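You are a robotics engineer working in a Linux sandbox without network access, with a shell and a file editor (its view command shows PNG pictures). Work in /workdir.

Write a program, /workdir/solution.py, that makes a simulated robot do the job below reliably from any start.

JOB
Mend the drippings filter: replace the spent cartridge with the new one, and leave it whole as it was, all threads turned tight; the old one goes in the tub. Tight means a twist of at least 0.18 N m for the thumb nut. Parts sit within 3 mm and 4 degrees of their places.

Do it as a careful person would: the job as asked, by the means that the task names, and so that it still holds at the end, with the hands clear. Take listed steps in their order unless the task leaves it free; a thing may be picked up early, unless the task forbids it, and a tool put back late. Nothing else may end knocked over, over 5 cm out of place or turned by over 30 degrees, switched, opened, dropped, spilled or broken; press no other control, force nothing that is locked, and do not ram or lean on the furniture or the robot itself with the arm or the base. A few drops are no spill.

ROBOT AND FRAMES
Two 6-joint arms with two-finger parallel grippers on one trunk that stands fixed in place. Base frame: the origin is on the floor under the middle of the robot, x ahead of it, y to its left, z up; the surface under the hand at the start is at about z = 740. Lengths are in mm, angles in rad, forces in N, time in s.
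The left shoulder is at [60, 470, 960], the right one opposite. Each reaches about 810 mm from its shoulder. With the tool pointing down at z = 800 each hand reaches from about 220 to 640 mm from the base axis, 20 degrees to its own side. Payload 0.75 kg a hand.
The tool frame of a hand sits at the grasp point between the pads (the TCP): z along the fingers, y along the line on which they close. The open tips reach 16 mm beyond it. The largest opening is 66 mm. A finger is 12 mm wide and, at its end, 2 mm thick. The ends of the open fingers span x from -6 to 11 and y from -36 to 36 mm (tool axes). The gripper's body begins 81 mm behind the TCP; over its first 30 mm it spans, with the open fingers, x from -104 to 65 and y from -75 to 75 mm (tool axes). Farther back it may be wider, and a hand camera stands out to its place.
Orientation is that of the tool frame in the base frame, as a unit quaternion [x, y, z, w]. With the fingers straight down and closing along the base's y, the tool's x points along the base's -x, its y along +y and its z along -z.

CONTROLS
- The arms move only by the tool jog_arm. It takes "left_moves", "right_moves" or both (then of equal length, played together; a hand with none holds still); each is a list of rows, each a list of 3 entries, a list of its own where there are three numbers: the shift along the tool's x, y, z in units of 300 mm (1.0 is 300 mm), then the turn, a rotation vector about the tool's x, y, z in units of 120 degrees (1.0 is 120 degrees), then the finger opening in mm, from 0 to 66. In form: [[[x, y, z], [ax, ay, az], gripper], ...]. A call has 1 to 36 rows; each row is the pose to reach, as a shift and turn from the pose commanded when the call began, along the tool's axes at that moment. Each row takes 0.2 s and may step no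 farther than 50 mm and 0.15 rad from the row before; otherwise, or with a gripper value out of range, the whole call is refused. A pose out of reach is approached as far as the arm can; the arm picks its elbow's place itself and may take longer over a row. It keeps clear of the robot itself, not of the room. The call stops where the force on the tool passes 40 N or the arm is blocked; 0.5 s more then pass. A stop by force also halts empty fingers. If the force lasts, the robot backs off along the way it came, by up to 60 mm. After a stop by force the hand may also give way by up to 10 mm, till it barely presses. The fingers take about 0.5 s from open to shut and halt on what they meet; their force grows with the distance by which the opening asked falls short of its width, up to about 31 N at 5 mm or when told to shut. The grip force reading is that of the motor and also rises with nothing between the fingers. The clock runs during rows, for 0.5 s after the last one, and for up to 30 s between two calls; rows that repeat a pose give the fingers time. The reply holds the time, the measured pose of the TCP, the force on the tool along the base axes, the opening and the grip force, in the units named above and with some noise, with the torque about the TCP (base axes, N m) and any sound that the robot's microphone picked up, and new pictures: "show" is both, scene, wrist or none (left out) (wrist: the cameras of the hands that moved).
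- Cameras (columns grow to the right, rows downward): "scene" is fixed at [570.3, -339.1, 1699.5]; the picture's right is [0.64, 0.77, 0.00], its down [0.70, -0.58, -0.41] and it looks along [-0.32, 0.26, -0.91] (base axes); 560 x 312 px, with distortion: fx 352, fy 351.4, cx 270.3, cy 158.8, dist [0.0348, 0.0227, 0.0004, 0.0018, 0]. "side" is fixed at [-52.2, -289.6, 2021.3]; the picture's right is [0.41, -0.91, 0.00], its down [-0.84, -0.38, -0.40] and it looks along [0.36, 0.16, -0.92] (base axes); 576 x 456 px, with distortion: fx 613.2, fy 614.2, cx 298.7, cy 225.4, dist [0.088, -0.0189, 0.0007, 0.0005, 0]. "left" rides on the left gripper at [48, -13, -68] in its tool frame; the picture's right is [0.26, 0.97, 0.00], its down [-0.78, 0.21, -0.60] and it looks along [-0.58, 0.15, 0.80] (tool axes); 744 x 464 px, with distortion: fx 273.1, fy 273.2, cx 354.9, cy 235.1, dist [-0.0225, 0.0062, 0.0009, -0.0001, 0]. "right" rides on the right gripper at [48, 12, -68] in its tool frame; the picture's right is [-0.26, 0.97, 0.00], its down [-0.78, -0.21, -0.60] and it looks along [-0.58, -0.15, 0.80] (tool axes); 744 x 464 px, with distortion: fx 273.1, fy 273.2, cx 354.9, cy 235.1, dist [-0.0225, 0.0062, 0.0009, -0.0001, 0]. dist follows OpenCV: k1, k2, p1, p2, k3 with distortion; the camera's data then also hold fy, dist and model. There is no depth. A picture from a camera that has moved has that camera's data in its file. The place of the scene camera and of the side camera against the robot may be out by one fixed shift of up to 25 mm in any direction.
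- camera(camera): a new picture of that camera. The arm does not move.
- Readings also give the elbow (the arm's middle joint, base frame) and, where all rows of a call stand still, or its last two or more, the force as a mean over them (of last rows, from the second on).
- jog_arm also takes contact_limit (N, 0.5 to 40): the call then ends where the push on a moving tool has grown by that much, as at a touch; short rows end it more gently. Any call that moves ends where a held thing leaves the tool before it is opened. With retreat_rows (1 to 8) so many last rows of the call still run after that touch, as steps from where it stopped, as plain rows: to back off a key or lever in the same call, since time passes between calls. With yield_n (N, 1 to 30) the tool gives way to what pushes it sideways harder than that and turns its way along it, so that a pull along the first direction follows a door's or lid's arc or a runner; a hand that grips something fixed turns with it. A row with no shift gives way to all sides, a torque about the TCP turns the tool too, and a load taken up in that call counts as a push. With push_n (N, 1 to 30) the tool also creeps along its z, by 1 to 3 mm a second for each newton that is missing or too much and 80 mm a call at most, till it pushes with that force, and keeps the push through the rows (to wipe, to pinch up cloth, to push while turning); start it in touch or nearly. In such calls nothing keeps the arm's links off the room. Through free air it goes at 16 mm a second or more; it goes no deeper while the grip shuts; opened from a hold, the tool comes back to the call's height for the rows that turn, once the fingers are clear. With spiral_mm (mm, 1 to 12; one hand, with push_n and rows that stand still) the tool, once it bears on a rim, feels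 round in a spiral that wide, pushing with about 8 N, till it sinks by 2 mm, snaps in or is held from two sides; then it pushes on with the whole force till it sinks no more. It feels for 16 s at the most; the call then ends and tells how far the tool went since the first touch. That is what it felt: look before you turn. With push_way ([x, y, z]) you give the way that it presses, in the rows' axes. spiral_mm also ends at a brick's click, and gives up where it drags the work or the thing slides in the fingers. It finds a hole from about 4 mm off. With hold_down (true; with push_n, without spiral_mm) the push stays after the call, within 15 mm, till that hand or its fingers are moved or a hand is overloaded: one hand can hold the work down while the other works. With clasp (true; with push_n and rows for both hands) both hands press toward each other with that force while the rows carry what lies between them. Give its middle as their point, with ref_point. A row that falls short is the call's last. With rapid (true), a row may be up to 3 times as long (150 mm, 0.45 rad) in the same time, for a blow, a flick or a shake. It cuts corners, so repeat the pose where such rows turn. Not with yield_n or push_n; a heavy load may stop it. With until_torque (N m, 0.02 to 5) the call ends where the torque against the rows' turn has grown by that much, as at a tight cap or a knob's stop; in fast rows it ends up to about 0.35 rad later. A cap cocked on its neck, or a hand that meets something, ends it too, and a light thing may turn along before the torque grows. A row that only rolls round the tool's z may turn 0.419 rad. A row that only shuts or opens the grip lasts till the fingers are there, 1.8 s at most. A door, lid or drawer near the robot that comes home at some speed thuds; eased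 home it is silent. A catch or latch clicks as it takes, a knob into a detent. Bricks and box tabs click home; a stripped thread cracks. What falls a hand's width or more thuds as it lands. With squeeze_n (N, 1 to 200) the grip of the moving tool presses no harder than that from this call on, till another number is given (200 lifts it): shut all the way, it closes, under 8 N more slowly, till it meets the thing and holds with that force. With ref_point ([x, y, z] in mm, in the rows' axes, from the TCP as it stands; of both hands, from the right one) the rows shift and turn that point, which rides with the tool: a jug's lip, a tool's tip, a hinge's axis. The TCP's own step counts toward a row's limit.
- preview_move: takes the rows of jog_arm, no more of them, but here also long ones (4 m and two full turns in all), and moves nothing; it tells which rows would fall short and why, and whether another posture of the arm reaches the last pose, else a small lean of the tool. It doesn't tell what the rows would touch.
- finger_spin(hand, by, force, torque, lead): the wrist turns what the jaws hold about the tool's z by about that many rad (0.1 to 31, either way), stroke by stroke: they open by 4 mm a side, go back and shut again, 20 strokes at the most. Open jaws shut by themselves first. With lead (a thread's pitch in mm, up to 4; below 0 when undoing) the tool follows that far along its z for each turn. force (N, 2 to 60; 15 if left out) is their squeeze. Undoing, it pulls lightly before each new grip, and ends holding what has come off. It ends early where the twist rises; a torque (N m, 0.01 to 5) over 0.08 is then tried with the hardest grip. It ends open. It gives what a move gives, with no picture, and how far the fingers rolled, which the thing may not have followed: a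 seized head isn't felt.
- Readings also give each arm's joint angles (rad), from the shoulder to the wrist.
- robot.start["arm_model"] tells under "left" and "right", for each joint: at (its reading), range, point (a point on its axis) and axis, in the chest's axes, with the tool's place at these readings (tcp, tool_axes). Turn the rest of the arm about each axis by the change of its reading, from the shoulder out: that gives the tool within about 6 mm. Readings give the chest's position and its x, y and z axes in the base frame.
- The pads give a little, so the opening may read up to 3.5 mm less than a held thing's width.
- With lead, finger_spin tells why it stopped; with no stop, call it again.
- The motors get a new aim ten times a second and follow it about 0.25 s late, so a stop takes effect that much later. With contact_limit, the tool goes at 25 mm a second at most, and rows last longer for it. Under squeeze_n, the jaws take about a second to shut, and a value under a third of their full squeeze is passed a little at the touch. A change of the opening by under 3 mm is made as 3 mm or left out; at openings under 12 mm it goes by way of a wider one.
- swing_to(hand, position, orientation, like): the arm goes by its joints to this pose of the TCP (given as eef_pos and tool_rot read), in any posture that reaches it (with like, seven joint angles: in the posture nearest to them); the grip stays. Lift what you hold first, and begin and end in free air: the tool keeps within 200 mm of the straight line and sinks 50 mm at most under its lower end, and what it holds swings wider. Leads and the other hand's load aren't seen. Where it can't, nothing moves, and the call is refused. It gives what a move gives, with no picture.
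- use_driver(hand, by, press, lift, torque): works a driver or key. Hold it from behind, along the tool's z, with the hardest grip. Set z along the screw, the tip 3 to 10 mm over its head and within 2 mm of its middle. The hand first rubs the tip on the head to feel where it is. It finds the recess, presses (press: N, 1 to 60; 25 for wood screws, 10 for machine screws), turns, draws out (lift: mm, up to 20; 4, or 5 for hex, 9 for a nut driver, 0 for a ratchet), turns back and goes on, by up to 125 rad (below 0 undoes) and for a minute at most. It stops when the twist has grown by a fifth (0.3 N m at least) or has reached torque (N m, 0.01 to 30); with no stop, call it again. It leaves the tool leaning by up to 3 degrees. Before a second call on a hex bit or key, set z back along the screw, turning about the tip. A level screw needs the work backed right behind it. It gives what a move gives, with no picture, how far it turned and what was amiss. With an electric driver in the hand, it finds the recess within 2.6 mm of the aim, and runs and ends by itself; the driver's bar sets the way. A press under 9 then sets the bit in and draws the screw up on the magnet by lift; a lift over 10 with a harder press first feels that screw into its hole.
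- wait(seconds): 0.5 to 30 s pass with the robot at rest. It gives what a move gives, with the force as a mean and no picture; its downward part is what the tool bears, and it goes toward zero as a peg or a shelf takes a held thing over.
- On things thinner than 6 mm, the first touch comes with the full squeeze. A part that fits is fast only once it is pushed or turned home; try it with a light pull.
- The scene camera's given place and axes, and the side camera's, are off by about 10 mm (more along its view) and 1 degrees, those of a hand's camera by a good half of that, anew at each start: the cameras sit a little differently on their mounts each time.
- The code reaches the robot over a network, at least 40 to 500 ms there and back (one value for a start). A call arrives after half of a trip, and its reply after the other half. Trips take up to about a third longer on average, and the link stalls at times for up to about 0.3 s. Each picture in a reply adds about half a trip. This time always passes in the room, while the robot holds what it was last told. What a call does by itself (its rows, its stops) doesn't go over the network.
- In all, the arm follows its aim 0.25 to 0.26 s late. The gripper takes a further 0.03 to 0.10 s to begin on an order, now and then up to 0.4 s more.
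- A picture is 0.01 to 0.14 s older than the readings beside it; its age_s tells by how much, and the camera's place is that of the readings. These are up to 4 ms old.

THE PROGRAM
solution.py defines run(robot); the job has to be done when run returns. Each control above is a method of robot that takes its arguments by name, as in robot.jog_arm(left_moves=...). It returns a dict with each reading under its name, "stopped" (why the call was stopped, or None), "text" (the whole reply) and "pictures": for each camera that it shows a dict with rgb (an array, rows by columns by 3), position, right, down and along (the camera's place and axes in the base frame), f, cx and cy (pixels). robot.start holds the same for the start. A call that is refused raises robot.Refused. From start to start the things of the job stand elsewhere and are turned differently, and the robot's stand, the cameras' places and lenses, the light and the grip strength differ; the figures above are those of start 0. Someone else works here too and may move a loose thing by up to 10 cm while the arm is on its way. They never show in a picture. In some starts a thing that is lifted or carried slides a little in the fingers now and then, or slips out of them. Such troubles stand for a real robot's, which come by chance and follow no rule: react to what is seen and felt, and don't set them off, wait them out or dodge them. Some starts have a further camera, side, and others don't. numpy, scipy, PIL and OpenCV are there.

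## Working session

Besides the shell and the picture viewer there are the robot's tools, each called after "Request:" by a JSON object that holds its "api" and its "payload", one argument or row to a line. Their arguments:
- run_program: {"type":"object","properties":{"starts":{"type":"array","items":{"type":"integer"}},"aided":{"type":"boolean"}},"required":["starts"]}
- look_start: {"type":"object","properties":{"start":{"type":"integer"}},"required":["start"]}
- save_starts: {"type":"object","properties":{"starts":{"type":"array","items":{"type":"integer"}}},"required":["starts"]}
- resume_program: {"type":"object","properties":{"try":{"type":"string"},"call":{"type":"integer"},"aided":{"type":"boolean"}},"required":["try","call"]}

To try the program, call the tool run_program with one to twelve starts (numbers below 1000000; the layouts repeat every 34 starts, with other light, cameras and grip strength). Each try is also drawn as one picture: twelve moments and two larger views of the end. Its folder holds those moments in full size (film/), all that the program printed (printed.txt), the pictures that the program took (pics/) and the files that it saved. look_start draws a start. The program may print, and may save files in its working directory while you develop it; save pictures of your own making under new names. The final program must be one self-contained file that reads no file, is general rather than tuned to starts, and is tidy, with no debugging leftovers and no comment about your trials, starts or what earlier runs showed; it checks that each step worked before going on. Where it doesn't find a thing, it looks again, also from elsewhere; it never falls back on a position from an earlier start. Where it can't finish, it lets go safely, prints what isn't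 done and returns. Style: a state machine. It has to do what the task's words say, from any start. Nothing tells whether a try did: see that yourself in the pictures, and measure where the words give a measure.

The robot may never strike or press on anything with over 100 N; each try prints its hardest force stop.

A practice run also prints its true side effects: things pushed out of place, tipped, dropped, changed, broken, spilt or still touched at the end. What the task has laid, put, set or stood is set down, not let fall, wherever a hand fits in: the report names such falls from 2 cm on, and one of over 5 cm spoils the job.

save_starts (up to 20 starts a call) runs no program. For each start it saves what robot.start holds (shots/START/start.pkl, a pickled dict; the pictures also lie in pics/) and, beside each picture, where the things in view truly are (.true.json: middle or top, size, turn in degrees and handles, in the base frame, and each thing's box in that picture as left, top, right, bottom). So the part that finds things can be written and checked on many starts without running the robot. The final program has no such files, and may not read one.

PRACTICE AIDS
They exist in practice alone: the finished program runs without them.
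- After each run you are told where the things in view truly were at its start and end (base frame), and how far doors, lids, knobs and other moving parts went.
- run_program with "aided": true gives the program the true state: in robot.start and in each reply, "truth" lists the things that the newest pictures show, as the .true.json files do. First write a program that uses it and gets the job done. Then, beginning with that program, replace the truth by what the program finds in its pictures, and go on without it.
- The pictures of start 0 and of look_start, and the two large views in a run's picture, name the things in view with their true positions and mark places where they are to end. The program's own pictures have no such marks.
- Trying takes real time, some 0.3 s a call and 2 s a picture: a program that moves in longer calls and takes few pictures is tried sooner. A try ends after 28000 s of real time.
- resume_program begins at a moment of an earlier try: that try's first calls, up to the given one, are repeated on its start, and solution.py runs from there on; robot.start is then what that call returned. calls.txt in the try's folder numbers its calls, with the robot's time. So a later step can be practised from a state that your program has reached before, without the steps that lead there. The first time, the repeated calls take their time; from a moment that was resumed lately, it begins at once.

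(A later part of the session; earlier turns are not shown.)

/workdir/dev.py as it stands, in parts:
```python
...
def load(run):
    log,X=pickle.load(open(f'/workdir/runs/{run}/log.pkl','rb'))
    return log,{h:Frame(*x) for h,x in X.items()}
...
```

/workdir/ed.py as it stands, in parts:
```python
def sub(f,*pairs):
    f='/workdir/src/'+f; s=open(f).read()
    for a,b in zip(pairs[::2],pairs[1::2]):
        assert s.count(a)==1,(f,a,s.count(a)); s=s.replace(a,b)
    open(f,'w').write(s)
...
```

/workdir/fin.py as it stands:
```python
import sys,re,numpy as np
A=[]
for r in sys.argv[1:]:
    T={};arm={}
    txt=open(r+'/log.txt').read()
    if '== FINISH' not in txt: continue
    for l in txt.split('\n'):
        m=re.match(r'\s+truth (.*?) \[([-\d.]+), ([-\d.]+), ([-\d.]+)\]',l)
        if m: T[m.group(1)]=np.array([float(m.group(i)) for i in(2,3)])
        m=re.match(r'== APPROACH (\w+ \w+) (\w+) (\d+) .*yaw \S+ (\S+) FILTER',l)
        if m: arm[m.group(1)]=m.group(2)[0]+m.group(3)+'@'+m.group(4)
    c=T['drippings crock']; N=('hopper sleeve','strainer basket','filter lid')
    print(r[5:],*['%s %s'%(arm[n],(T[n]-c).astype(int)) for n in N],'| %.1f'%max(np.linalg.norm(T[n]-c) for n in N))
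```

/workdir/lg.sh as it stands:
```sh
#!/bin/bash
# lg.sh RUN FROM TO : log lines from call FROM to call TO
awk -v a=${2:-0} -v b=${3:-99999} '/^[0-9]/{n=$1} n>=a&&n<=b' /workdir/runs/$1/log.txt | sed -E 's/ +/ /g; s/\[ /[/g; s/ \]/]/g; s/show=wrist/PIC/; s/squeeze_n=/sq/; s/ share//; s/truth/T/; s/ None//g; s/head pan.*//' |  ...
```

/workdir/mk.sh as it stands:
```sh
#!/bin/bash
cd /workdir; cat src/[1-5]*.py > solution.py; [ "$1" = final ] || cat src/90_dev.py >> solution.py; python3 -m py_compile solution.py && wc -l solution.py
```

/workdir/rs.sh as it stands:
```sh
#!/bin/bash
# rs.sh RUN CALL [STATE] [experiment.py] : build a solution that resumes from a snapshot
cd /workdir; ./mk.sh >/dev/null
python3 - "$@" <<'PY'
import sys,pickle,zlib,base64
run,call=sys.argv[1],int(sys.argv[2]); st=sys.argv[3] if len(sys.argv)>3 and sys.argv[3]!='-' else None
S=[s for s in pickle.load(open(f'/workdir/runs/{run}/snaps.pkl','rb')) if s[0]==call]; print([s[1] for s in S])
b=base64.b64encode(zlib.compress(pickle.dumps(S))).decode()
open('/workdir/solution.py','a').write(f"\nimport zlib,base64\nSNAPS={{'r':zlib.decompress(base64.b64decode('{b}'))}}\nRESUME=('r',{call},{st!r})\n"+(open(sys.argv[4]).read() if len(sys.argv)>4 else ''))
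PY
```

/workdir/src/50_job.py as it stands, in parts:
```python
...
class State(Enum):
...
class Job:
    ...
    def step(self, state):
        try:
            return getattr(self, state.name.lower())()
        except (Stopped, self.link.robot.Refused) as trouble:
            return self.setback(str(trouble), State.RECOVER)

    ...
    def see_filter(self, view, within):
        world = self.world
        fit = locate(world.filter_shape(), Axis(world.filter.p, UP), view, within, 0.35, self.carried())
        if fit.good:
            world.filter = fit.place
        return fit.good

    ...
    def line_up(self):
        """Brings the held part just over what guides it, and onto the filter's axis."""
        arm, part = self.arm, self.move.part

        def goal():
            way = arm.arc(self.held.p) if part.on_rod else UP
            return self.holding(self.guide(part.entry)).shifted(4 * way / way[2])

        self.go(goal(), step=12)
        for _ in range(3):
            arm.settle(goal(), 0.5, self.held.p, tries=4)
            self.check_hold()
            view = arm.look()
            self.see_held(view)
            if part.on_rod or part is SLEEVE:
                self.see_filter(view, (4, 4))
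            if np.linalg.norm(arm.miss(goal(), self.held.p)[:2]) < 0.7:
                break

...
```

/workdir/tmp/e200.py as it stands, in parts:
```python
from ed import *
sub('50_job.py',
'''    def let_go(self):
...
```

```bash
cd /workdir && grep -n "truth drippings crock" runs/059_start151/log.txt | awk '{print $1,$5,$6,$8}' | tr '\n' ';'; echo; ./lg.sh 059_start151 440 492 150; python3 fin.py runs/059*; python3 tight.py runs/059* | cut -c1-220
```

```text
7: [359.0, 52.0, -127.0;311: [359.0, 52.0, -126.0;482: [359.0, 52.0, -127.0;636: [359.0, 53.0, -127.0;659: [358.0, 53.0, -127.0;695: [351.0, 53.0, -134.0;722: [351.0, 53.0, -135.0;
440 l 1 t 709.9 [380.6 93.5 931.5] [-0.5 0.2] F [2 -4 -8] Tz -0.01 roll 0.27 gap 3.2 
441 l 1 PIC t 710.7 [380.7 93.4 931.8] [-0.5 0.2] F [4 -3 -8] Tz 0.0 roll 0.27 gap 3.2 
 T hopper sleeve [351.0, 52.0, 883.0] -145.0 1
 fit see_held 0.52/134 [349.1 52.4 829.7] [0.1 -1.2] moved [0.1 0.1 2.6] 
 fit see_filter 0.63/98 [349.7 52.1 825.] [0. 0.] moved [0.5 0.1 -2.8] 
442 l 1 t 711.8 [380.7 94. 930.9] [-0.4 0.2] F [6 -8 -1] Tz -0.05 roll 0.29 gap 3.2 
443 l 1 t 712.6 [381.8 92.6 930.8] [-0.1 -0.2] F [2 -1 -1] Tz 0.07 roll 0.25 gap 3.2 
444 l 1 PIC t 713.4 [381.9 92.5 930.7] [-0.1 -0.2] F [1 -2 -1] Tz 0.04 roll 0.25 gap 3.2 
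 T hopper sleeve [351.0, 51.0, 881.0] -146.0 1
 fit see_held 0.53/132 [350.3 51.5 828.6] [-0.4 -0.8] moved [0.1 -0. 2.6] 
 fit see_filter 0.63/100 [349.8 52.2 824.4] [0. 0.] moved [0.1 0.1 -0.6] 
445 l 3 t 715.1 [382.6 94.3 923.4] [-0.5 -0.8] F [0 -1 10] Tz 0.03 roll 0.22 gap 3.2 
446 l 3 t 716.3 [383.1 93.8 923.2] [-0.1 -1.3] F [0 0 20] Tz 0.01 roll 0.22 gap 3.2 
447 l 1 t 717.1 [383. 94.2 924.6] [-0.9 -0.6] F [-9 9 -5] Tz 0.07 roll 0.22 gap 3.2 
448 l 1 t 717.9 [382.7 94.1 924.8] [-0.8 -0.5] F [4 -3 -8] Tz -0.01 roll 0.22 gap 3.2 
449 l 1 t 718.7 [382.7 93.7 929.6] [-0.4 -0.9] F [8 -9 -6] Tz 0.01 roll 0.22 gap 3.2 
450 l 1 PIC t 719.5 [382.7 93.7 929.8] [-0.4 -1.] F [8 -9 -5] Tz -0.02 roll 0.22 gap 3.2 
 T hopper sleeve [351.0, 52.0, 882.0] -146.0 0
 fit see_held 0.52/161 [349.7 52.1 829.3] [0.2 -0.3] moved [-0.4 0.4 3.3] 
 fit see_filter 0.65/97 [349.8 52.1 828.8] [0.1 0.1] moved [-0. -0.1 4.3] 
451 l 1 t 720.7 [382.8 93.7 930.] [-0.4 -1.] F [5 -4 -8] Tz 0.01 roll 0.23 gap 3.2 
452 l 1 t 721.6 [383.2 94.4 932.5] [-0.1 -1.] F [9 -11 -5] Tz 0.06 roll 0.22 gap 3.2 
453 l 1 t 722.4 [383. 94. 932.8] [-0.1 -1.] F [0 1 -4] Tz 0.0 roll 0.23 gap 3.2 
454 l 1 t 723.2 [383. 93.9 932.8] [-0.1 -1.] F [-2 2 -6] Tz 0.01 roll 0.24 gap 3.2 
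455 l 1 PIC t 724.0 [382.9 94. 932.9] [-0.1 -1.] F [-1 3 -5] Tz -0.02 roll 0.24 gap 3.2 
 T hopper sleeve [352.0, 52.0, 885.0] -146.0 0
 fit see_held 0.54/161 [350.4 52.2 831.9] [0.1 -0.4] moved [-0.3 0.2 2.2] 
 fit see_filter 0.63/105 [349.5 52.5 824.6] [0. 0.] moved [-0.3 0.5 -4.2] 
456 l 3 t 725.7 [382.9 94.2 924.6] [0. -1.3] F [2 -2 2] Tz 0.0 roll 0.22 gap 3.2 
457 l 3 t 726.9 [383.2 94.1 923.3] [0.4 -1.7] F [6 -7 18] Tz 0.01 roll 0.22 gap 3.2 
458 l 1 t 727.7 [382.3 94.7 927.6] [-0.2 -1.2] F [-10 10 -6] Tz 0.04 roll 0.22 gap 3.2 
459 l 1 t 728.5 [382.3 95.3 927.7] [-0.1 -1.] F [12 -14 -2] Tz -0.05 roll 0.23 gap 3.2 
460 l 1 t 729.3 [382.3 95.3 928.4] [-0.1 -1.1] F [11 -12 -4] Tz -0.06 roll 0.24 gap 3.2 
461 l 1 t 730.1 [381. 94.9 927.9] [-0.2 -1.1] F [4 -3 -3] Tz -0.04 roll 0.25 gap 3.2 
462 l 1 t 730.9 [380.5 95.8 927.3] [-0. -1.] F [12 -13 -4] Tz -0.03 roll 0.26 gap 3.2 
463 l 1 PIC t 731.7 [380.2 95.6 927.6] [-0. -1.] F [10 -10 -4] Tz -0.04 roll 0.26 gap 3.2 
 T hopper sleeve [350.0, 53.0, 879.0] -144.0 0
 fit see_held 0.50/161 [350.5 52.8 825.4] [-0.6 -0.3] moved [1.6 -0.3 1.3] 
 fit see_filter 0.66/98 [349.7 52.2 829.2] [0.1 0.1] moved [0.2 -0.4 4.6] 
464 l 1 t 732.8 [380.3 95.2 933.2] [0.4 -1.5] F [10 -11 -3] Tz -0.01 roll 0.23 gap 3.2 
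465 l 1 t 733.6 [380.6 95.6 933.4] [0.5 -1.4] F [12 -12 -3] Tz 0.03 roll 0.23 gap 3.2 
466 l 1 t 734.4 [379.9 95.1 934.1] [0.5 -1.5] F [9 -9 -5] Tz -0.03 roll 0.23 gap 3.2 
467 l 1 PIC t 735.2 [379.9 95. 934.3] [0.5 -1.6] F [9 -10 -5] Tz -0.02 roll 0.23 gap 3.2 
 T hopper sleeve [349.0, 53.0, 886.0] -146.0 0
 fit see_held 0.58/161 [348. 52.6 833.7] [-0.3 0.1] moved [-2. 0.5 3.9] 
 fit see_filter 0.66/102 [349.7 52.1 825.3] [0. 0.1] moved [-0. -0. -3.9] 
468 l 1 t 736.5 [379.9 96. 931.1] [0.4 -1.2] F [-3 3 -1] Tz -0.02 roll 0.29 gap 3.2 
469 l 1 t 737.3 [379. 95.7 929.5] [0.1 -1.1] F [0 0 -4] Tz -0.04 roll 0.30 gap 3.2 
470 l 1 t 738.1 [379.1 95.7 929.6] [0.1 -1.1] F [2 -2 -4] Tz -0.01 roll 0.31 gap 3.2 
471 l 1 t 739.0 [380. 96.6 929.6] [0.4 -0.8] F [-1 0 -5] Tz -0.05 roll 0.32 gap 3.2 
472 l 1 PIC t 739.7 [380. 96.6 929.7] [0.4 -0.8] F [0 1 -5] Tz -0.01 roll 0.32 gap 3.2 
 T hopper sleeve [352.0, 53.0, 881.0] -141.0 0
 fit see_held 0.53/162 [351.9 53. 827.2] [-0.3 -0.7] moved [0.8 0.1 1.] 
 fit see_filter 0.60/104 [349.7 52.1 825.] [0. 0.] moved [0. -0. -0.3] 
473 l 3 t 741.3 [383.8 93.8 923.3] [0. -1.7] F [-12 13 0] Tz -0.02 roll 0.21 gap 3.2 
474 l 3 t 742.5 [384. 93.2 923.2] [0.5 -2.1] F [3 -3 20] Tz -0.04 roll 0.21 gap 3.2 
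475 l 1 t 743.3 [382.9 94.1 923.4] [-0.4 -1.1] F [-9 11 -5] Tz 0.03 roll 0.21 gap 3.2 
476 l 1 t 744.1 [383.2 94.2 928.2] [-0.2 -1.5] F [8 -9 -6] Tz 0.03 roll 0.20 gap 3.2 
477 l 1 t 744.9 [383.2 94.4 928.8] [-0.3 -1.7] F [7 -8 -7] Tz -0.08 roll 0.20 gap 3.2 
478 l 1 t 745.7 [383.6 94.8 930.9] [-0.1 -1.7] F [11 -12 -3] Tz -0.04 roll 0.21 gap 3.2 
479 l 1 t 746.5 [383.6 94.7 932.6] [0.1 -1.9] F [6 -6 -1] Tz -0.01 roll 0.21 gap 3.2 
480 l 1 PIC t 747.3 [383.5 94.6 932.5] [0.1 -1.9] F [7 -7 0] Tz -0.05 roll 0.21 gap 3.2 
 T new cartridge [352.0, 53.0, 851.0] 51.0 0
 T clamp disc [351.0, 53.0, 874.0] -137.0 0
 T hopper sleeve [352.0, 53.0, 885.0] -147.0 1
 fit see_held 0.55/162 [350.3 52.1 832.3] [0.1 0.4] moved [-0.9 0.2 4.] 
 fit see_filter 0.64/103 [349.9 52.3 825.1] [0. 0.1] moved [0.2 0.2 0.] 
481 l 3 t 748.9 [382.6 94.5 923.1] [-0.1 -1.5] F [-3 4 1] Tz -0.06 roll 0.21 gap 3.2 
482 l 3 t 750.1 [383.2 93.7 922.8] [0.3 -1.7] F [4 -3 17] Tz -0.01 roll 0.21 gap 3.2 
483 l 9 t 752.8 [383.6 94.4 1009.2] [0.2 -1.4] F [-12 13 -8] Tz -0.05 roll 0.22 gap 3.2 
== SETBACK the hopper sleeve doesn't go on
== CHOOSE rise 0.0
== SET_DOWN hopper sleeve rise 0.0
484 l 20 t 757.6 [346.8 424. 866.3] [0.3 -1.5] F [1 -1 3] Tz 0.01 roll -0.24 gap 3.2 
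485 l 1 PIC t 758.4 [346.8 424. 866.] [0.2 -1.5] F [1 0 3] Tz -0.01 roll -0.24 gap 3.2 
 T hopper sleeve [325.0, 376.0, 818.0] -130.0 1
 fit see_held 0.70/162 [325.3 374.5 765.2] [1. 0.1] moved [-0.6 -0. 2.] 
486 l 3 t 759.9 [346.8 424.9 849.4] [1.1 -1.5] F [0 -1 3] Tz -0.01 roll -0.24 gap 3.2 
487 l 1 t 760.7 [346.9 425. 844.5] [1.1 -1.6] F [1 -2 3] Tz -0.08 roll -0.24 gap 3.2 
488 l 1 t 761.5 [347.9 425.6 842.9] [1.4 -1.6] F [-3 1 21] Tz -0.05 roll -0.25 gap 3.2 
== RELEASE hopper sleeve rise 0.0
489 l 1 t 762.3 [347.8 425.6 842.9] [1.4 -1.6] F [1 0 -1] Tz -0.08 roll -0.24 gap 3.2 
490 l 2 sq200 t 763.5 [348. 424.9 842.9] [1.4 -1.8] F [5 -1 -2] Tz -0.04 roll -0.25 gap 32.0 
491 l 4 t 764.9 [347.5 424.2 886.1] [1.4 -2.] F [1 -1 -9] Tz 0.04 roll -0.24 gap 32.0 
492 l 1 PIC t 765.7 [347.7 424.3 886.7] [1.5 -2.] F [1 -2 -7] Tz 0.08 roll -0.24 gap 32.0 
 T hopper sleeve [326.0, 377.0, 795.0] -131.0 0
 fit see 0.69/302 [326.8 375.8 741.3] [0.4 -0.] moved [-1.5 -0.1 -0.5] 
== CHOOSE rise 0.0
== APPROACH hopper sleeve left 0 w3 yaw -19 -15 FILTER [350. 52. 817.] rise 0.0
059_start149 l0@-37 [0 1] l0@-57 [1 2] l0@-57 [0 2] | 2.2
059_start150 l0@-57 [1 0] l0@-57 [1 0] l0@-57 [1 1] | 1.4
059_start151 l0@-15 [1 0] l0@-55 [ 1 -1] l0@-55 [ 1 -1] | 1.4
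059_start152 l0@-54 [0 0] l0@-54 [1 1] l30@-54 [1 2] | 2.2
059_start153 l0@-43 [-1  1] l0@-63 [-1  0] l0@-63 [-1  0] | 1.4
059_start154 l0@-50 [0 1] l0@-50 [0 0] l0@-50 [1 1] | 1.4
059_start155 r0@38 [0 1] r0@58 [0 0] r0@58 [1 1] | 1.4
059_start156 l0@-38 [0 1] l0@-58 [0 1] l0@-58 [1 1] | 1.4
059_start157 l0@13 [1 0] l15@-47 [1 0] l15@-47 [ 2 -1] | 2.2
059_start158 l0@-2 [0 0] l0@-42 [0 0] l15@-42 [1 0] | 1.0
059_start159 l0@-38 [-1  0] l0@-58 [0 1] l0@-58 [0 1] | 1.0
059_start160 r0@59 [-1 -1] r0@59 [ 0 -1] r0@59 [ 0 -2] | 2.0
059_start149 NOSTOP (174|334,49,-33) (-126|334,49,-33) (-65|334,49,-33) (-5|334,49,-33) (55|334,49,-33) (115|333,49,-34) (176|333,49,-34) 6 7 8 7 4 6 7 7 1 4 12 13 10 20 18 22 22 30 33 35 (38|333,49,-34) (38|333,49,-34)
059_start150 grip 32 Fz 15 (-135|321,68,-145) (-134|321,68,-145) STOP (92|321,68,-145) 25 18 18 21 18 29 29 31 27 35 (69|320,68,-145) (68|320,68,-145)
059_start151 grip 33 Fz 11 (-178|359,52,-127) (-177|358,53,-127) STOP (57|351,53,-134) 12 16 16 19 20 26 30 32 26 32 32 41 (19|351,53,-135) (19|351,53,-135)
059_start152 grip 33 Fz 16 (159|314,123,-58) (175|314,123,-58) STOP (33|314,123,-58) 8 22 21 20 22 26 30 32 30 35 (-4|314,123,-58) (-4|314,123,-58)
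059_start153 NOSTOP (165|297,25,-27) (-132|297,25,-27) (-71|297,25,-27) (-11|297,25,-27) (50|297,25,-27) (112|297,25,-27) (174|297,25,-27) 3 6 4 4 7 7 7 6 6 7 6 6 9 10 11 10 17 20 18 23 7 25 20 21 40 28 25 (1|297,25,-27)
059_start154 grip 33 Fz 14 (-124|372,113,-30) (-121|372,113,-30) STOP (122|372,113,-30) 20 16 18 20 29 28 29 27 30 29 37 (83|371,113,-30) (83|371,113,-30)
059_start155 grip 33 Fz 10 (-121|329,-37,-107) (-118|330,-36,-107) STOP (107|330,-37,-107) 15 21 22 17 15 22 18 22 28 32 37 (77|329,-37,-107) (77|329,-37,-107)
059_start156 grip 33 Fz 10 (166|326,57,-67) (179|326,57,-67) STOP (46|326,57,-67) 16 22 13 22 15 19 19 24 36 37 (16|326,57,-67) (16|326,57,-67)
059_start157 grip 33 Fz 10 (-125|446,56,-54) (-123|445,57,-54) STOP (107|445,57,-54) 19 23 22 18 25 30 26 41 (87|445,57,-54) (87|445,57,-54)
059_start158 grip 33 Fz 21 (-133|448,128,-100) (-130|448,128,-100) STOP (90|448,128,-100) 20 21 23 26 23 34 33 27 (67|448,129,-100) (67|448,129,-100)
059_start159 NOSTOP (155|318,49,-136) (-143|318,49,-136) (-82|318,49,-136) (-22|318,49,-136) (36|318,49,-136) (97|318,49,-136) (157|318,49,-136) 7 9 8 6 8 3 2 10 6 10 14 14 17 21 14 17 18 27 18 27 19 36 25 21 30 37 33 (6
059_start160 NOSTOP (168|301,-71,-93) (-129|301,-71,-93) (-68|301,-71,-93) (-8|301,-71,-93) (52|301,-71,-93) (112|301,-72,-93) (171|301,-72,-93) 6 9 7 11 5 6 8 7 6 4 4 4 9 8 8 18 19 16 21 19 29 33 32 (13|301,-72,-93) (13
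```

```bash
cd /workdir && cat > tmp/slz.py <<'E'
import glob,re,numpy as np
out=[]
for f in sorted(glob.glob('runs/0[3-9]*/log.txt')):
    if int(f[5:8])<39: continue
    st='';last=None;cur=None
    for l in open(f):
        if l.startswith('== ') and l[3:6].isupper() and 'SETBACK' not in l:
            if cur: out.append((f[5:-8],cur))
            cur=None; st=l
            if l.startswith('== MOUNT hopper'): cur=dict(z0=last,z=[],xy=[],low=0)
        m=re.match(r'\s+fit see_filter share (\S+)/(\d+) \[([^\]]*)\]',l)
        if m and 'BAD' not in l:
            p=np.array(m[3].split(),float)
            if cur is not None: cur['z'].append((p[2]-cur['z0'][2],int(m[2]))); cur['xy'].append(p[:2]-cur['z0'][:2])
            else: last=p
out=[o for o in out if o[1]['z']]
print(len(out))
z=np.array([a for _,c in out for a,n in c['z']]); print('dz pct',np.percentile(z,[1,10,50,90,99]).round(1))
xy=np.array([np.hypot(*a) for _,c in out for a in c['xy']]); print('dxy',np.percentile(xy,[50,90,99]).round(1))
for f,c in out:
    if max(abs(a) for a,n in c['z'])>1.8 or len(c['z'])>3: print(f,' '.join('%.1f/%d'%v for v in c['z']))
E
python3 tmp/slz.py; sed -n '/^def locate/,/^def [a-z_]*(/p' src/10_vision.py; sed -n '/^def refine/,/^def locate/p' src/10_vision.py | head -60
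```

```text
64
dz pct [-3.1 -0.3  0.6  1.7  2.5]
dxy [0.4 0.8 1.4]
039_start43 1.7/150 2.4/143 1.6/131
040_start107 1.7/138 2.1/147 1.9/145
040_start108 1.9/138
040_start111 3.4/136
052_start128 2.5/135
059_start151 -2.8/98 -3.4/100 1.0/97 -3.2/105 1.4/98 -2.5/102 -2.8/104 -2.7/103
def locate(shape, expected, view, within, tilt, others=(), tries=5):
    """Searches a view for a part that lies within so many mm (level, up) of the expected place."""
    within = np.broadcast_to(np.asarray(within, float), 2)
    pivot = expected.at(shape.edges[0][1])
    pixel = np.linalg.norm(pivot - view.frame.p) / view.focal[0]
    step = max(2.0 * pixel, within[0] / 16)
    level = np.arange(-math.floor(within[0] / step), math.floor(within[0] / step) + 1) * step
    lifts = np.linspace(-within[1], within[1], 2 * min(round(within[1] / step / 1.5), 5) + 1) * (within[1] > step)
    u, v = across(expected.a)
    grid = np.array([a * u + b * v + c * expected.a for a in level for b in level for c in lifts
                     if math.hypot(a, b) <= within[0] + step / 2])
    points, tangents = shape.outline(expected, view, others)
    if len(points) < 8:
        return Fit(expected, 0.0, 0)
    pick = slice(None, None, max(1, len(points) // 140))
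    _, normals = view.normals(points[pick], tangents[pick])
    pixels = view.project(points[pick] + grid[:, None])
    seen = view.shows(pixels)
    score = (view.edge_score(pixels, normals, round(0.6 * step / pixel, 1)) * seen).sum(1)
    score = score / (seen.sum(1) + 0.3 * seen.shape[1])
    fits = []
    for _ in range(tries):
        best = score.argmax()
        if score[best] < 0:
            break
        guess = Axis(expected.p + grid[best], expected.a)
        fits.append(refine(shape, guess, [view], expected, np.r_[within[0], within[0], within[1]], tilt, others,
                           (max(5, 1.5 * step / pixel), 4, 3, 2, 1.5)))
        score[np.linalg.norm(grid - grid[best], axis=1) < 2.6 * step] = -1
    most = max([fit.count for fit in fits] + [1])
    return max(fits, key=lambda fit: fit.share * min(1, fit.count / most / 0.7), default=Fit(expected, 0.0, 0))


def scan(shape, view, level, others=(), tries=5):
def refine(shape, place, views, expected, loose, tilt, others=(), reaches=(5, 3, 2, 1.5)):
    """Pulls a part's place onto the edges. It is expected within loose mm and tilt degrees of a place."""
    pivot = shape.edges[0][1]
    firm = np.r_[np.ones(3) / loose, np.ones(2) / math.radians(tilt)]
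    for reach in reaches:
        u, v = across(place.a)
        middle = place.at(pivot)
        rows, misses, weights, count = [], [], [], 0
        for view in views:
            points, tangents = shape.outline(place, view, others)
            pixels, normals = view.normals(points, tangents)
            seen = view.shows(pixels)
            if seen.sum() < 4:
                continue
            points, pixels, normals = points[seen], pixels[seen], normals[seen]
            offset, slope = view.find_edges(pixels, normals, reach)
            moves = list(np.eye(3)) + [np.cross(u, points - middle), np.cross(v, points - middle)]
            rows.append(1e3 * np.array([((view.project(points + m / 1e3) - pixels) * normals).sum(1) for m in moves]).T)
            misses.append(offset)
            aligned = view.edge_score(pixels + normals * offset[:, None], normals, 0.8) > 0.08
            weights.append(slope ** 2 / (slope ** 2 + EDGE_SLOPE ** 2) * aligned)
            count += len(points)
        if count < 8:
            return Fit(place, 0.0, 0)
        rows, misses, weights = np.vstack(rows), np.concatenate(misses), np.concatenate(weights)
        lean = np.cross(place.a, expected.a)
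        pull = np.r_[expected.at(pivot) - middle, lean @ u, lean @ v]
        step = np.zeros(5)
        for scale in (reach, reach / 2, reach / 3, reach / 3):
            trust = weights / (1 + ((misses - rows @ step) / scale) ** 2) ** 2
            normal = rows.T @ (rows * trust[:, None]) + np.diag(firm ** 2)
            step = np.linalg.solve(normal, rows.T @ (trust * misses) + firm ** 2 * pull)
        axis = turn(step[3] * u + step[4] * v) @ place.a
        place = Axis(middle + step[:3] - pivot * axis, axis)
    agreeing = weights / (1 + ((misses - rows @ step) / 0.8) ** 4)
    return Fit(place, float(agreeing.mean()), count)


def locate(shape, expected, view, within, tilt, others=(), tries=5):
```

```bash
cd /workdir && cat > tmp/e201.py <<'E'
from ed import *
sub('50_job.py','''                self.see_filter(view, (4, 4))
''','''                self.see_filter(view, (4, 4 if part.on_rod else 1))
''')
E
PYTHONPATH=. python3 tmp/e201.py; python3 - <<'E'
import pickle
S=pickle.load(open('/workdir/runs/059_start151/snaps.pkl','rb'))
print([(s[0],s[1]) for s in S if 400<s[0]<500])
E
cat > tmp/x_one.py <<'E'
def EXPERIMENT(J, g):
    s = State.MOUNT
    while s not in (State.CHOOSE, State.DONE): s = J.step(s)
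E
```

```text
[(422, 'CHOOSE'), (422, 'APPROACH'), (428, 'GRASP'), (433, 'MOUNT'), (483, 'CHOOSE'), (483, 'SET_DOWN'), (488, 'RELEASE'), (492, 'CHOOSE'), (492, 'APPROACH'), (498, 'GRASP')]
```

```bash
cd /workdir && ./rs.sh 059_start151 433 MOUNT tmp/x_one.py
```

```text
['MOUNT']
```

Request:
{"api": "resume_program", "payload": {
  "try": "059_start151",
  "call": 433,
  "aided": true
}}

```text
start 151: the program ran to its end; ended at 725 s after 22 calls; force stops 0; side effects: none; picture: runs/060_start151/film.png
truly, at the start (base frame, mm): drippings crock middle [359.0, 52.0, 816.0], turned -127.0 degrees; new cartridge middle [470.0, -90.0, 757.0], turned 41.0 degrees; hopper sleeve middle [359.0, 52.0, 875.0], turned -127.0 degrees; strainer basket middle [359.0, 52.0, 918.0], turned -127.0 degrees; filter lid middle [359.0, 52.0, 945.0], turned -127.0 degrees; scrap top [333.0, -238.0, 744.0], turned -113.0 degrees; tub middle [333.0, -238.0, 760.0], turned -113.0 degrees
truly, at the end (base frame, mm): drippings crock middle [351.0, 53.0, 816.0], turned -135.0 degrees; red seal disc middle [351.0, 53.0, 831.0], turned -136.0 degrees; new cartridge middle [351.0, 53.0, 851.0], turned 51.0 degrees; clamp disc middle [351.0, 53.0, 874.0], turned -136.0 degrees; hopper sleeve middle [351.0, 52.0, 875.0], turned -147.0 degrees; strainer basket middle [554.0, 281.0, 754.0], turned -94.0 degrees; filter lid middle [393.0, 233.0, 759.0], turned -108.0 degrees; thumb nut middle [351.0, 53.0, 887.0], turned -116.0 degrees; spent cartridge middle [326.0, -239.0, 761.0], turned -86.0 degrees; scrap top [334.0, -237.0, 744.0], turned -113.0 degrees; drippings filter leaflet middle [655.0, -59.0, 873.0], turned -81.0 degrees; tub middle [334.0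, -237.0, 760.0], turned -113.0 degrees
truly, parts that move: green box right inner wall turns from 90 (shut) to 0 (open) degrees: 0 at the start, 0 to 0 on the way, 0 at the end; green box right wall top turns from 90 (shut) to 0 (open) degrees: 0 at the start, 0 to 0 on the way, 0 at the end; green box right outer wall turns from 90 (shut) to 0 (open) degrees: 0 at the start, 0 to 0 on the way, 0 at the end; green box right back ear turns from 90 (shut) to 0 (open) degrees: 0 at the start, 0 to 0 on the way, 0 at the end; green box right lid wing turns from 90 (shut) to 0 (open) degrees: 0 at the start, 0 to 0 on the way, 0 at the end
```

```bash
cd /workdir && ./lg.sh 060_start151 0 99 140 | grep -v "^[0-9]* l 1 t"
```

```text
== MOUNT hopper sleeve rise 0.0
1 l 21 t 703.2 [382. 92.9 1016.9] [-0.3 -0.8] F [11 -12 3] Tz 0.0 roll 0.22 gap 3.2 
2 l 1 PIC t 704.0 [382.5 93.6 1014.1] [-0.2 -0.6] F [13 -13 1] Tz -0.03 roll 0.22 gap 3.2 
 T drippings crock [351.0, 53.0, 816.0] -135.0 0
 T new cartridge [351.0, 53.0, 851.0] 51.0 0
 T clamp disc [351.0, 53.0, 874.0] -136.0 0
 T hopper sleeve [351.0, 52.0, 965.0] -147.0 0
 T strainer basket [554.0, 281.0, 754.0] -94.0 0
 T filter lid [393.0, 233.0, 759.0] -108.0 0
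 T thumb nut [351.0, 53.0, 887.0] -116.0 0
 fit see_held 0.84/133 [349.6 52.4 912.3] [-0.2 -0.3] moved [0.1 0.1 2.3] 
3 l 8 t 706.7 [382.9 93.8 931.1] [-0.6 -0.2] F [1 -1 3] Tz 0.0 roll 0.22 gap 3.2 
8 l 1 PIC t 710.9 [381.2 94.1 931.5] [-0.6 0.] F [3 -4 -8] Tz -0.04 roll 0.27 gap 3.2 
 T hopper sleeve [351.0, 52.0, 883.0] -144.0 1
 fit see_held 0.52/162 [351. 53. 828.] [-0.3 -1.2] moved [1.5 0.3 1.1] 
 fit see_filter 0.65/95 [349.7 52.2 828.3] [0.1 0.1] moved [0.5 0.3 0.5] 
12 l 1 PIC t 714.6 [381.5 95. 933.6] [-1.1 -1.] F [-3 2 -3] Tz 0.08 roll 0.25 gap 3.2 
 T hopper sleeve [351.0, 53.0, 886.0] -145.0 1
 fit see_held 0.57/131 [348.5 52. 832.7] [0.7 -0.] moved [-1.5 -0.2 4.] 
 fit see_filter 0.65/97 [349.4 52.1 828.7] [0.1 0.1] moved [-0.3 -0.1 0.3] 
16 l 1 PIC t 718.4 [381.5 95.4 932.5] [-1.2 -1.1] F [2 -1 -2] Tz -0.03 roll 0.27 gap 3.2 
 T hopper sleeve [352.0, 52.0, 885.0] -143.0 1
 fit see_held 0.54/132 [349.4 51.5 831.4] [0.9 0.] moved [-0. -0. 2.3] 
 fit see_filter 0.63/99 [349.6 52.3 828.8] [0.1 0.] moved [0.2 0.1 0.1] 
17 l 3 t 720.0 [382.3 94.6 923.5] [-0.8 -0.9] F [0 2 5] Tz 0.06 roll 0.22 gap 3.2 
18 l 3 t 721.2 [383.1 93.8 923.3] [-0.4 -1.3] F [4 -2 17] Tz -0.01 roll 0.21 gap 3.2 
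== RELEASE hopper sleeve rise 0.0
20 l 2 sq200 t 723.2 [383.1 93.7 923.6] [-0.5 -1.4] F [0 -1 -2] Tz 0.0 roll 0.21 gap 32.0 
21 l 4 t 724.6 [382.9 93.8 967.1] [-0.4 -1.5] F [1 -1 -7] Tz -0.02 roll 0.21 gap 32.0 
22 l 1 PIC t 725.4 [383.1 93.7 967.6] [-0.3 -1.5] F [1 0 -6] Tz 0.0 roll 0.21 gap 32.0 
 T hopper sleeve [351.0, 52.0, 875.0] -147.0 0
 T spent cartridge [326.0, -239.0, 761.0] -86.0 0
 fit see_filter 0.66/295 [349.4 52.4 829.6] [0.1 -0.3] moved [-0.2 0.1 0.8] 
 fit see 0.73/211 [349.5 52.9 821.6] [-0. -0.5] moved [0.1 0.4 0.2] 
== astray hopper sleeve [-0.33 -0.36 0.]
== cpu 2.71
```

```bash
cd /workdir && ./mk.sh final && cp solution.py tmp/final_b.py && cp -r src tmp/src_ctx11 && diff tmp/final_a.py solution.py; awk 'length>120' solution.py | wc -l; grep -n -E "open\(|pickle|truth|print\(" solution.py; python3 -m pyflakes solution.py 2>&1 | head; sed -n 1,32p solution.py
```

```text
1983 solution.py
1444a1445,1455
>     def relax(self):
>         """Readies the arm for the fingers to open; breaks off if it springs up and draws the part off its guide."""
>         arm, world, part = self.arm, self.world, self.move.part
>         before = arm.tool
>         arm.relax()
>         sprung = arm.tool.p[2] - before.p[2] > 0.6 * (part.entry - world.seat(part))
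>         if sprung and self.holds() and not self.failure:
>             self.held = self.held or before.inverse() @ world.place(part)
>             world.where[part] = Where.HAND
>             raise Stopped(f"the {part.name} came up with the hand")
> 
1449c1460
<         arm.relax()
---
>         self.relax()
1732c1743
<         self.arm.relax()
---
>         self.relax()
1874c1885
<                 self.see_filter(view, (4, 4))
---
>                 self.see_filter(view, (4, 4 if part.on_rod else 1))
0
1959:        print("The new cartridge is in, the filter is whole and tight, and the spent one is in the tub.")
1974:            print(f"The hand couldn't be drawn back: {trouble}.")
1978:        print(f"Given up, as {self.failure}. Not done: {'; '.join(undone) or 'the last check'}.")
python3.13: No module named pyflakes
"""Replaces the cartridge of the drippings filter.

The filter is taken apart from the top (lid, strainer basket, hopper sleeve, thumb nut, clamp disc), the spent
cartridge goes in the tub, and the filter is built up again round the new one. All parts are round, and are found
by fitting their outlines to the edges in the hand cameras' pictures. The class Job is the state machine.

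Lengths are in mm; angles are in degrees for yaw, lean and tilt, and in rad for joints.
"""
import itertools
import math
from dataclasses import dataclass, replace
from enum import Enum, auto

import cv2
import numpy as np
from scipy.optimize import least_squares
from scipy.spatial.transform import Rotation

UP = np.array([0.0, 0.0, 1.0])
EDGE_SLOPE = 0.015  # the change of tone per pixel from which on an edge counts
CELL = 4.0          # the spacing of the maps of the table


# ------------------------------------------------------------------ geometry

def unit(v):
    v = np.asarray(v, float)
    return v / np.linalg.norm(v, axis=-1, keepdims=True)


def turn(vector):
    """Rotation matrix of a rotation vector."""
```

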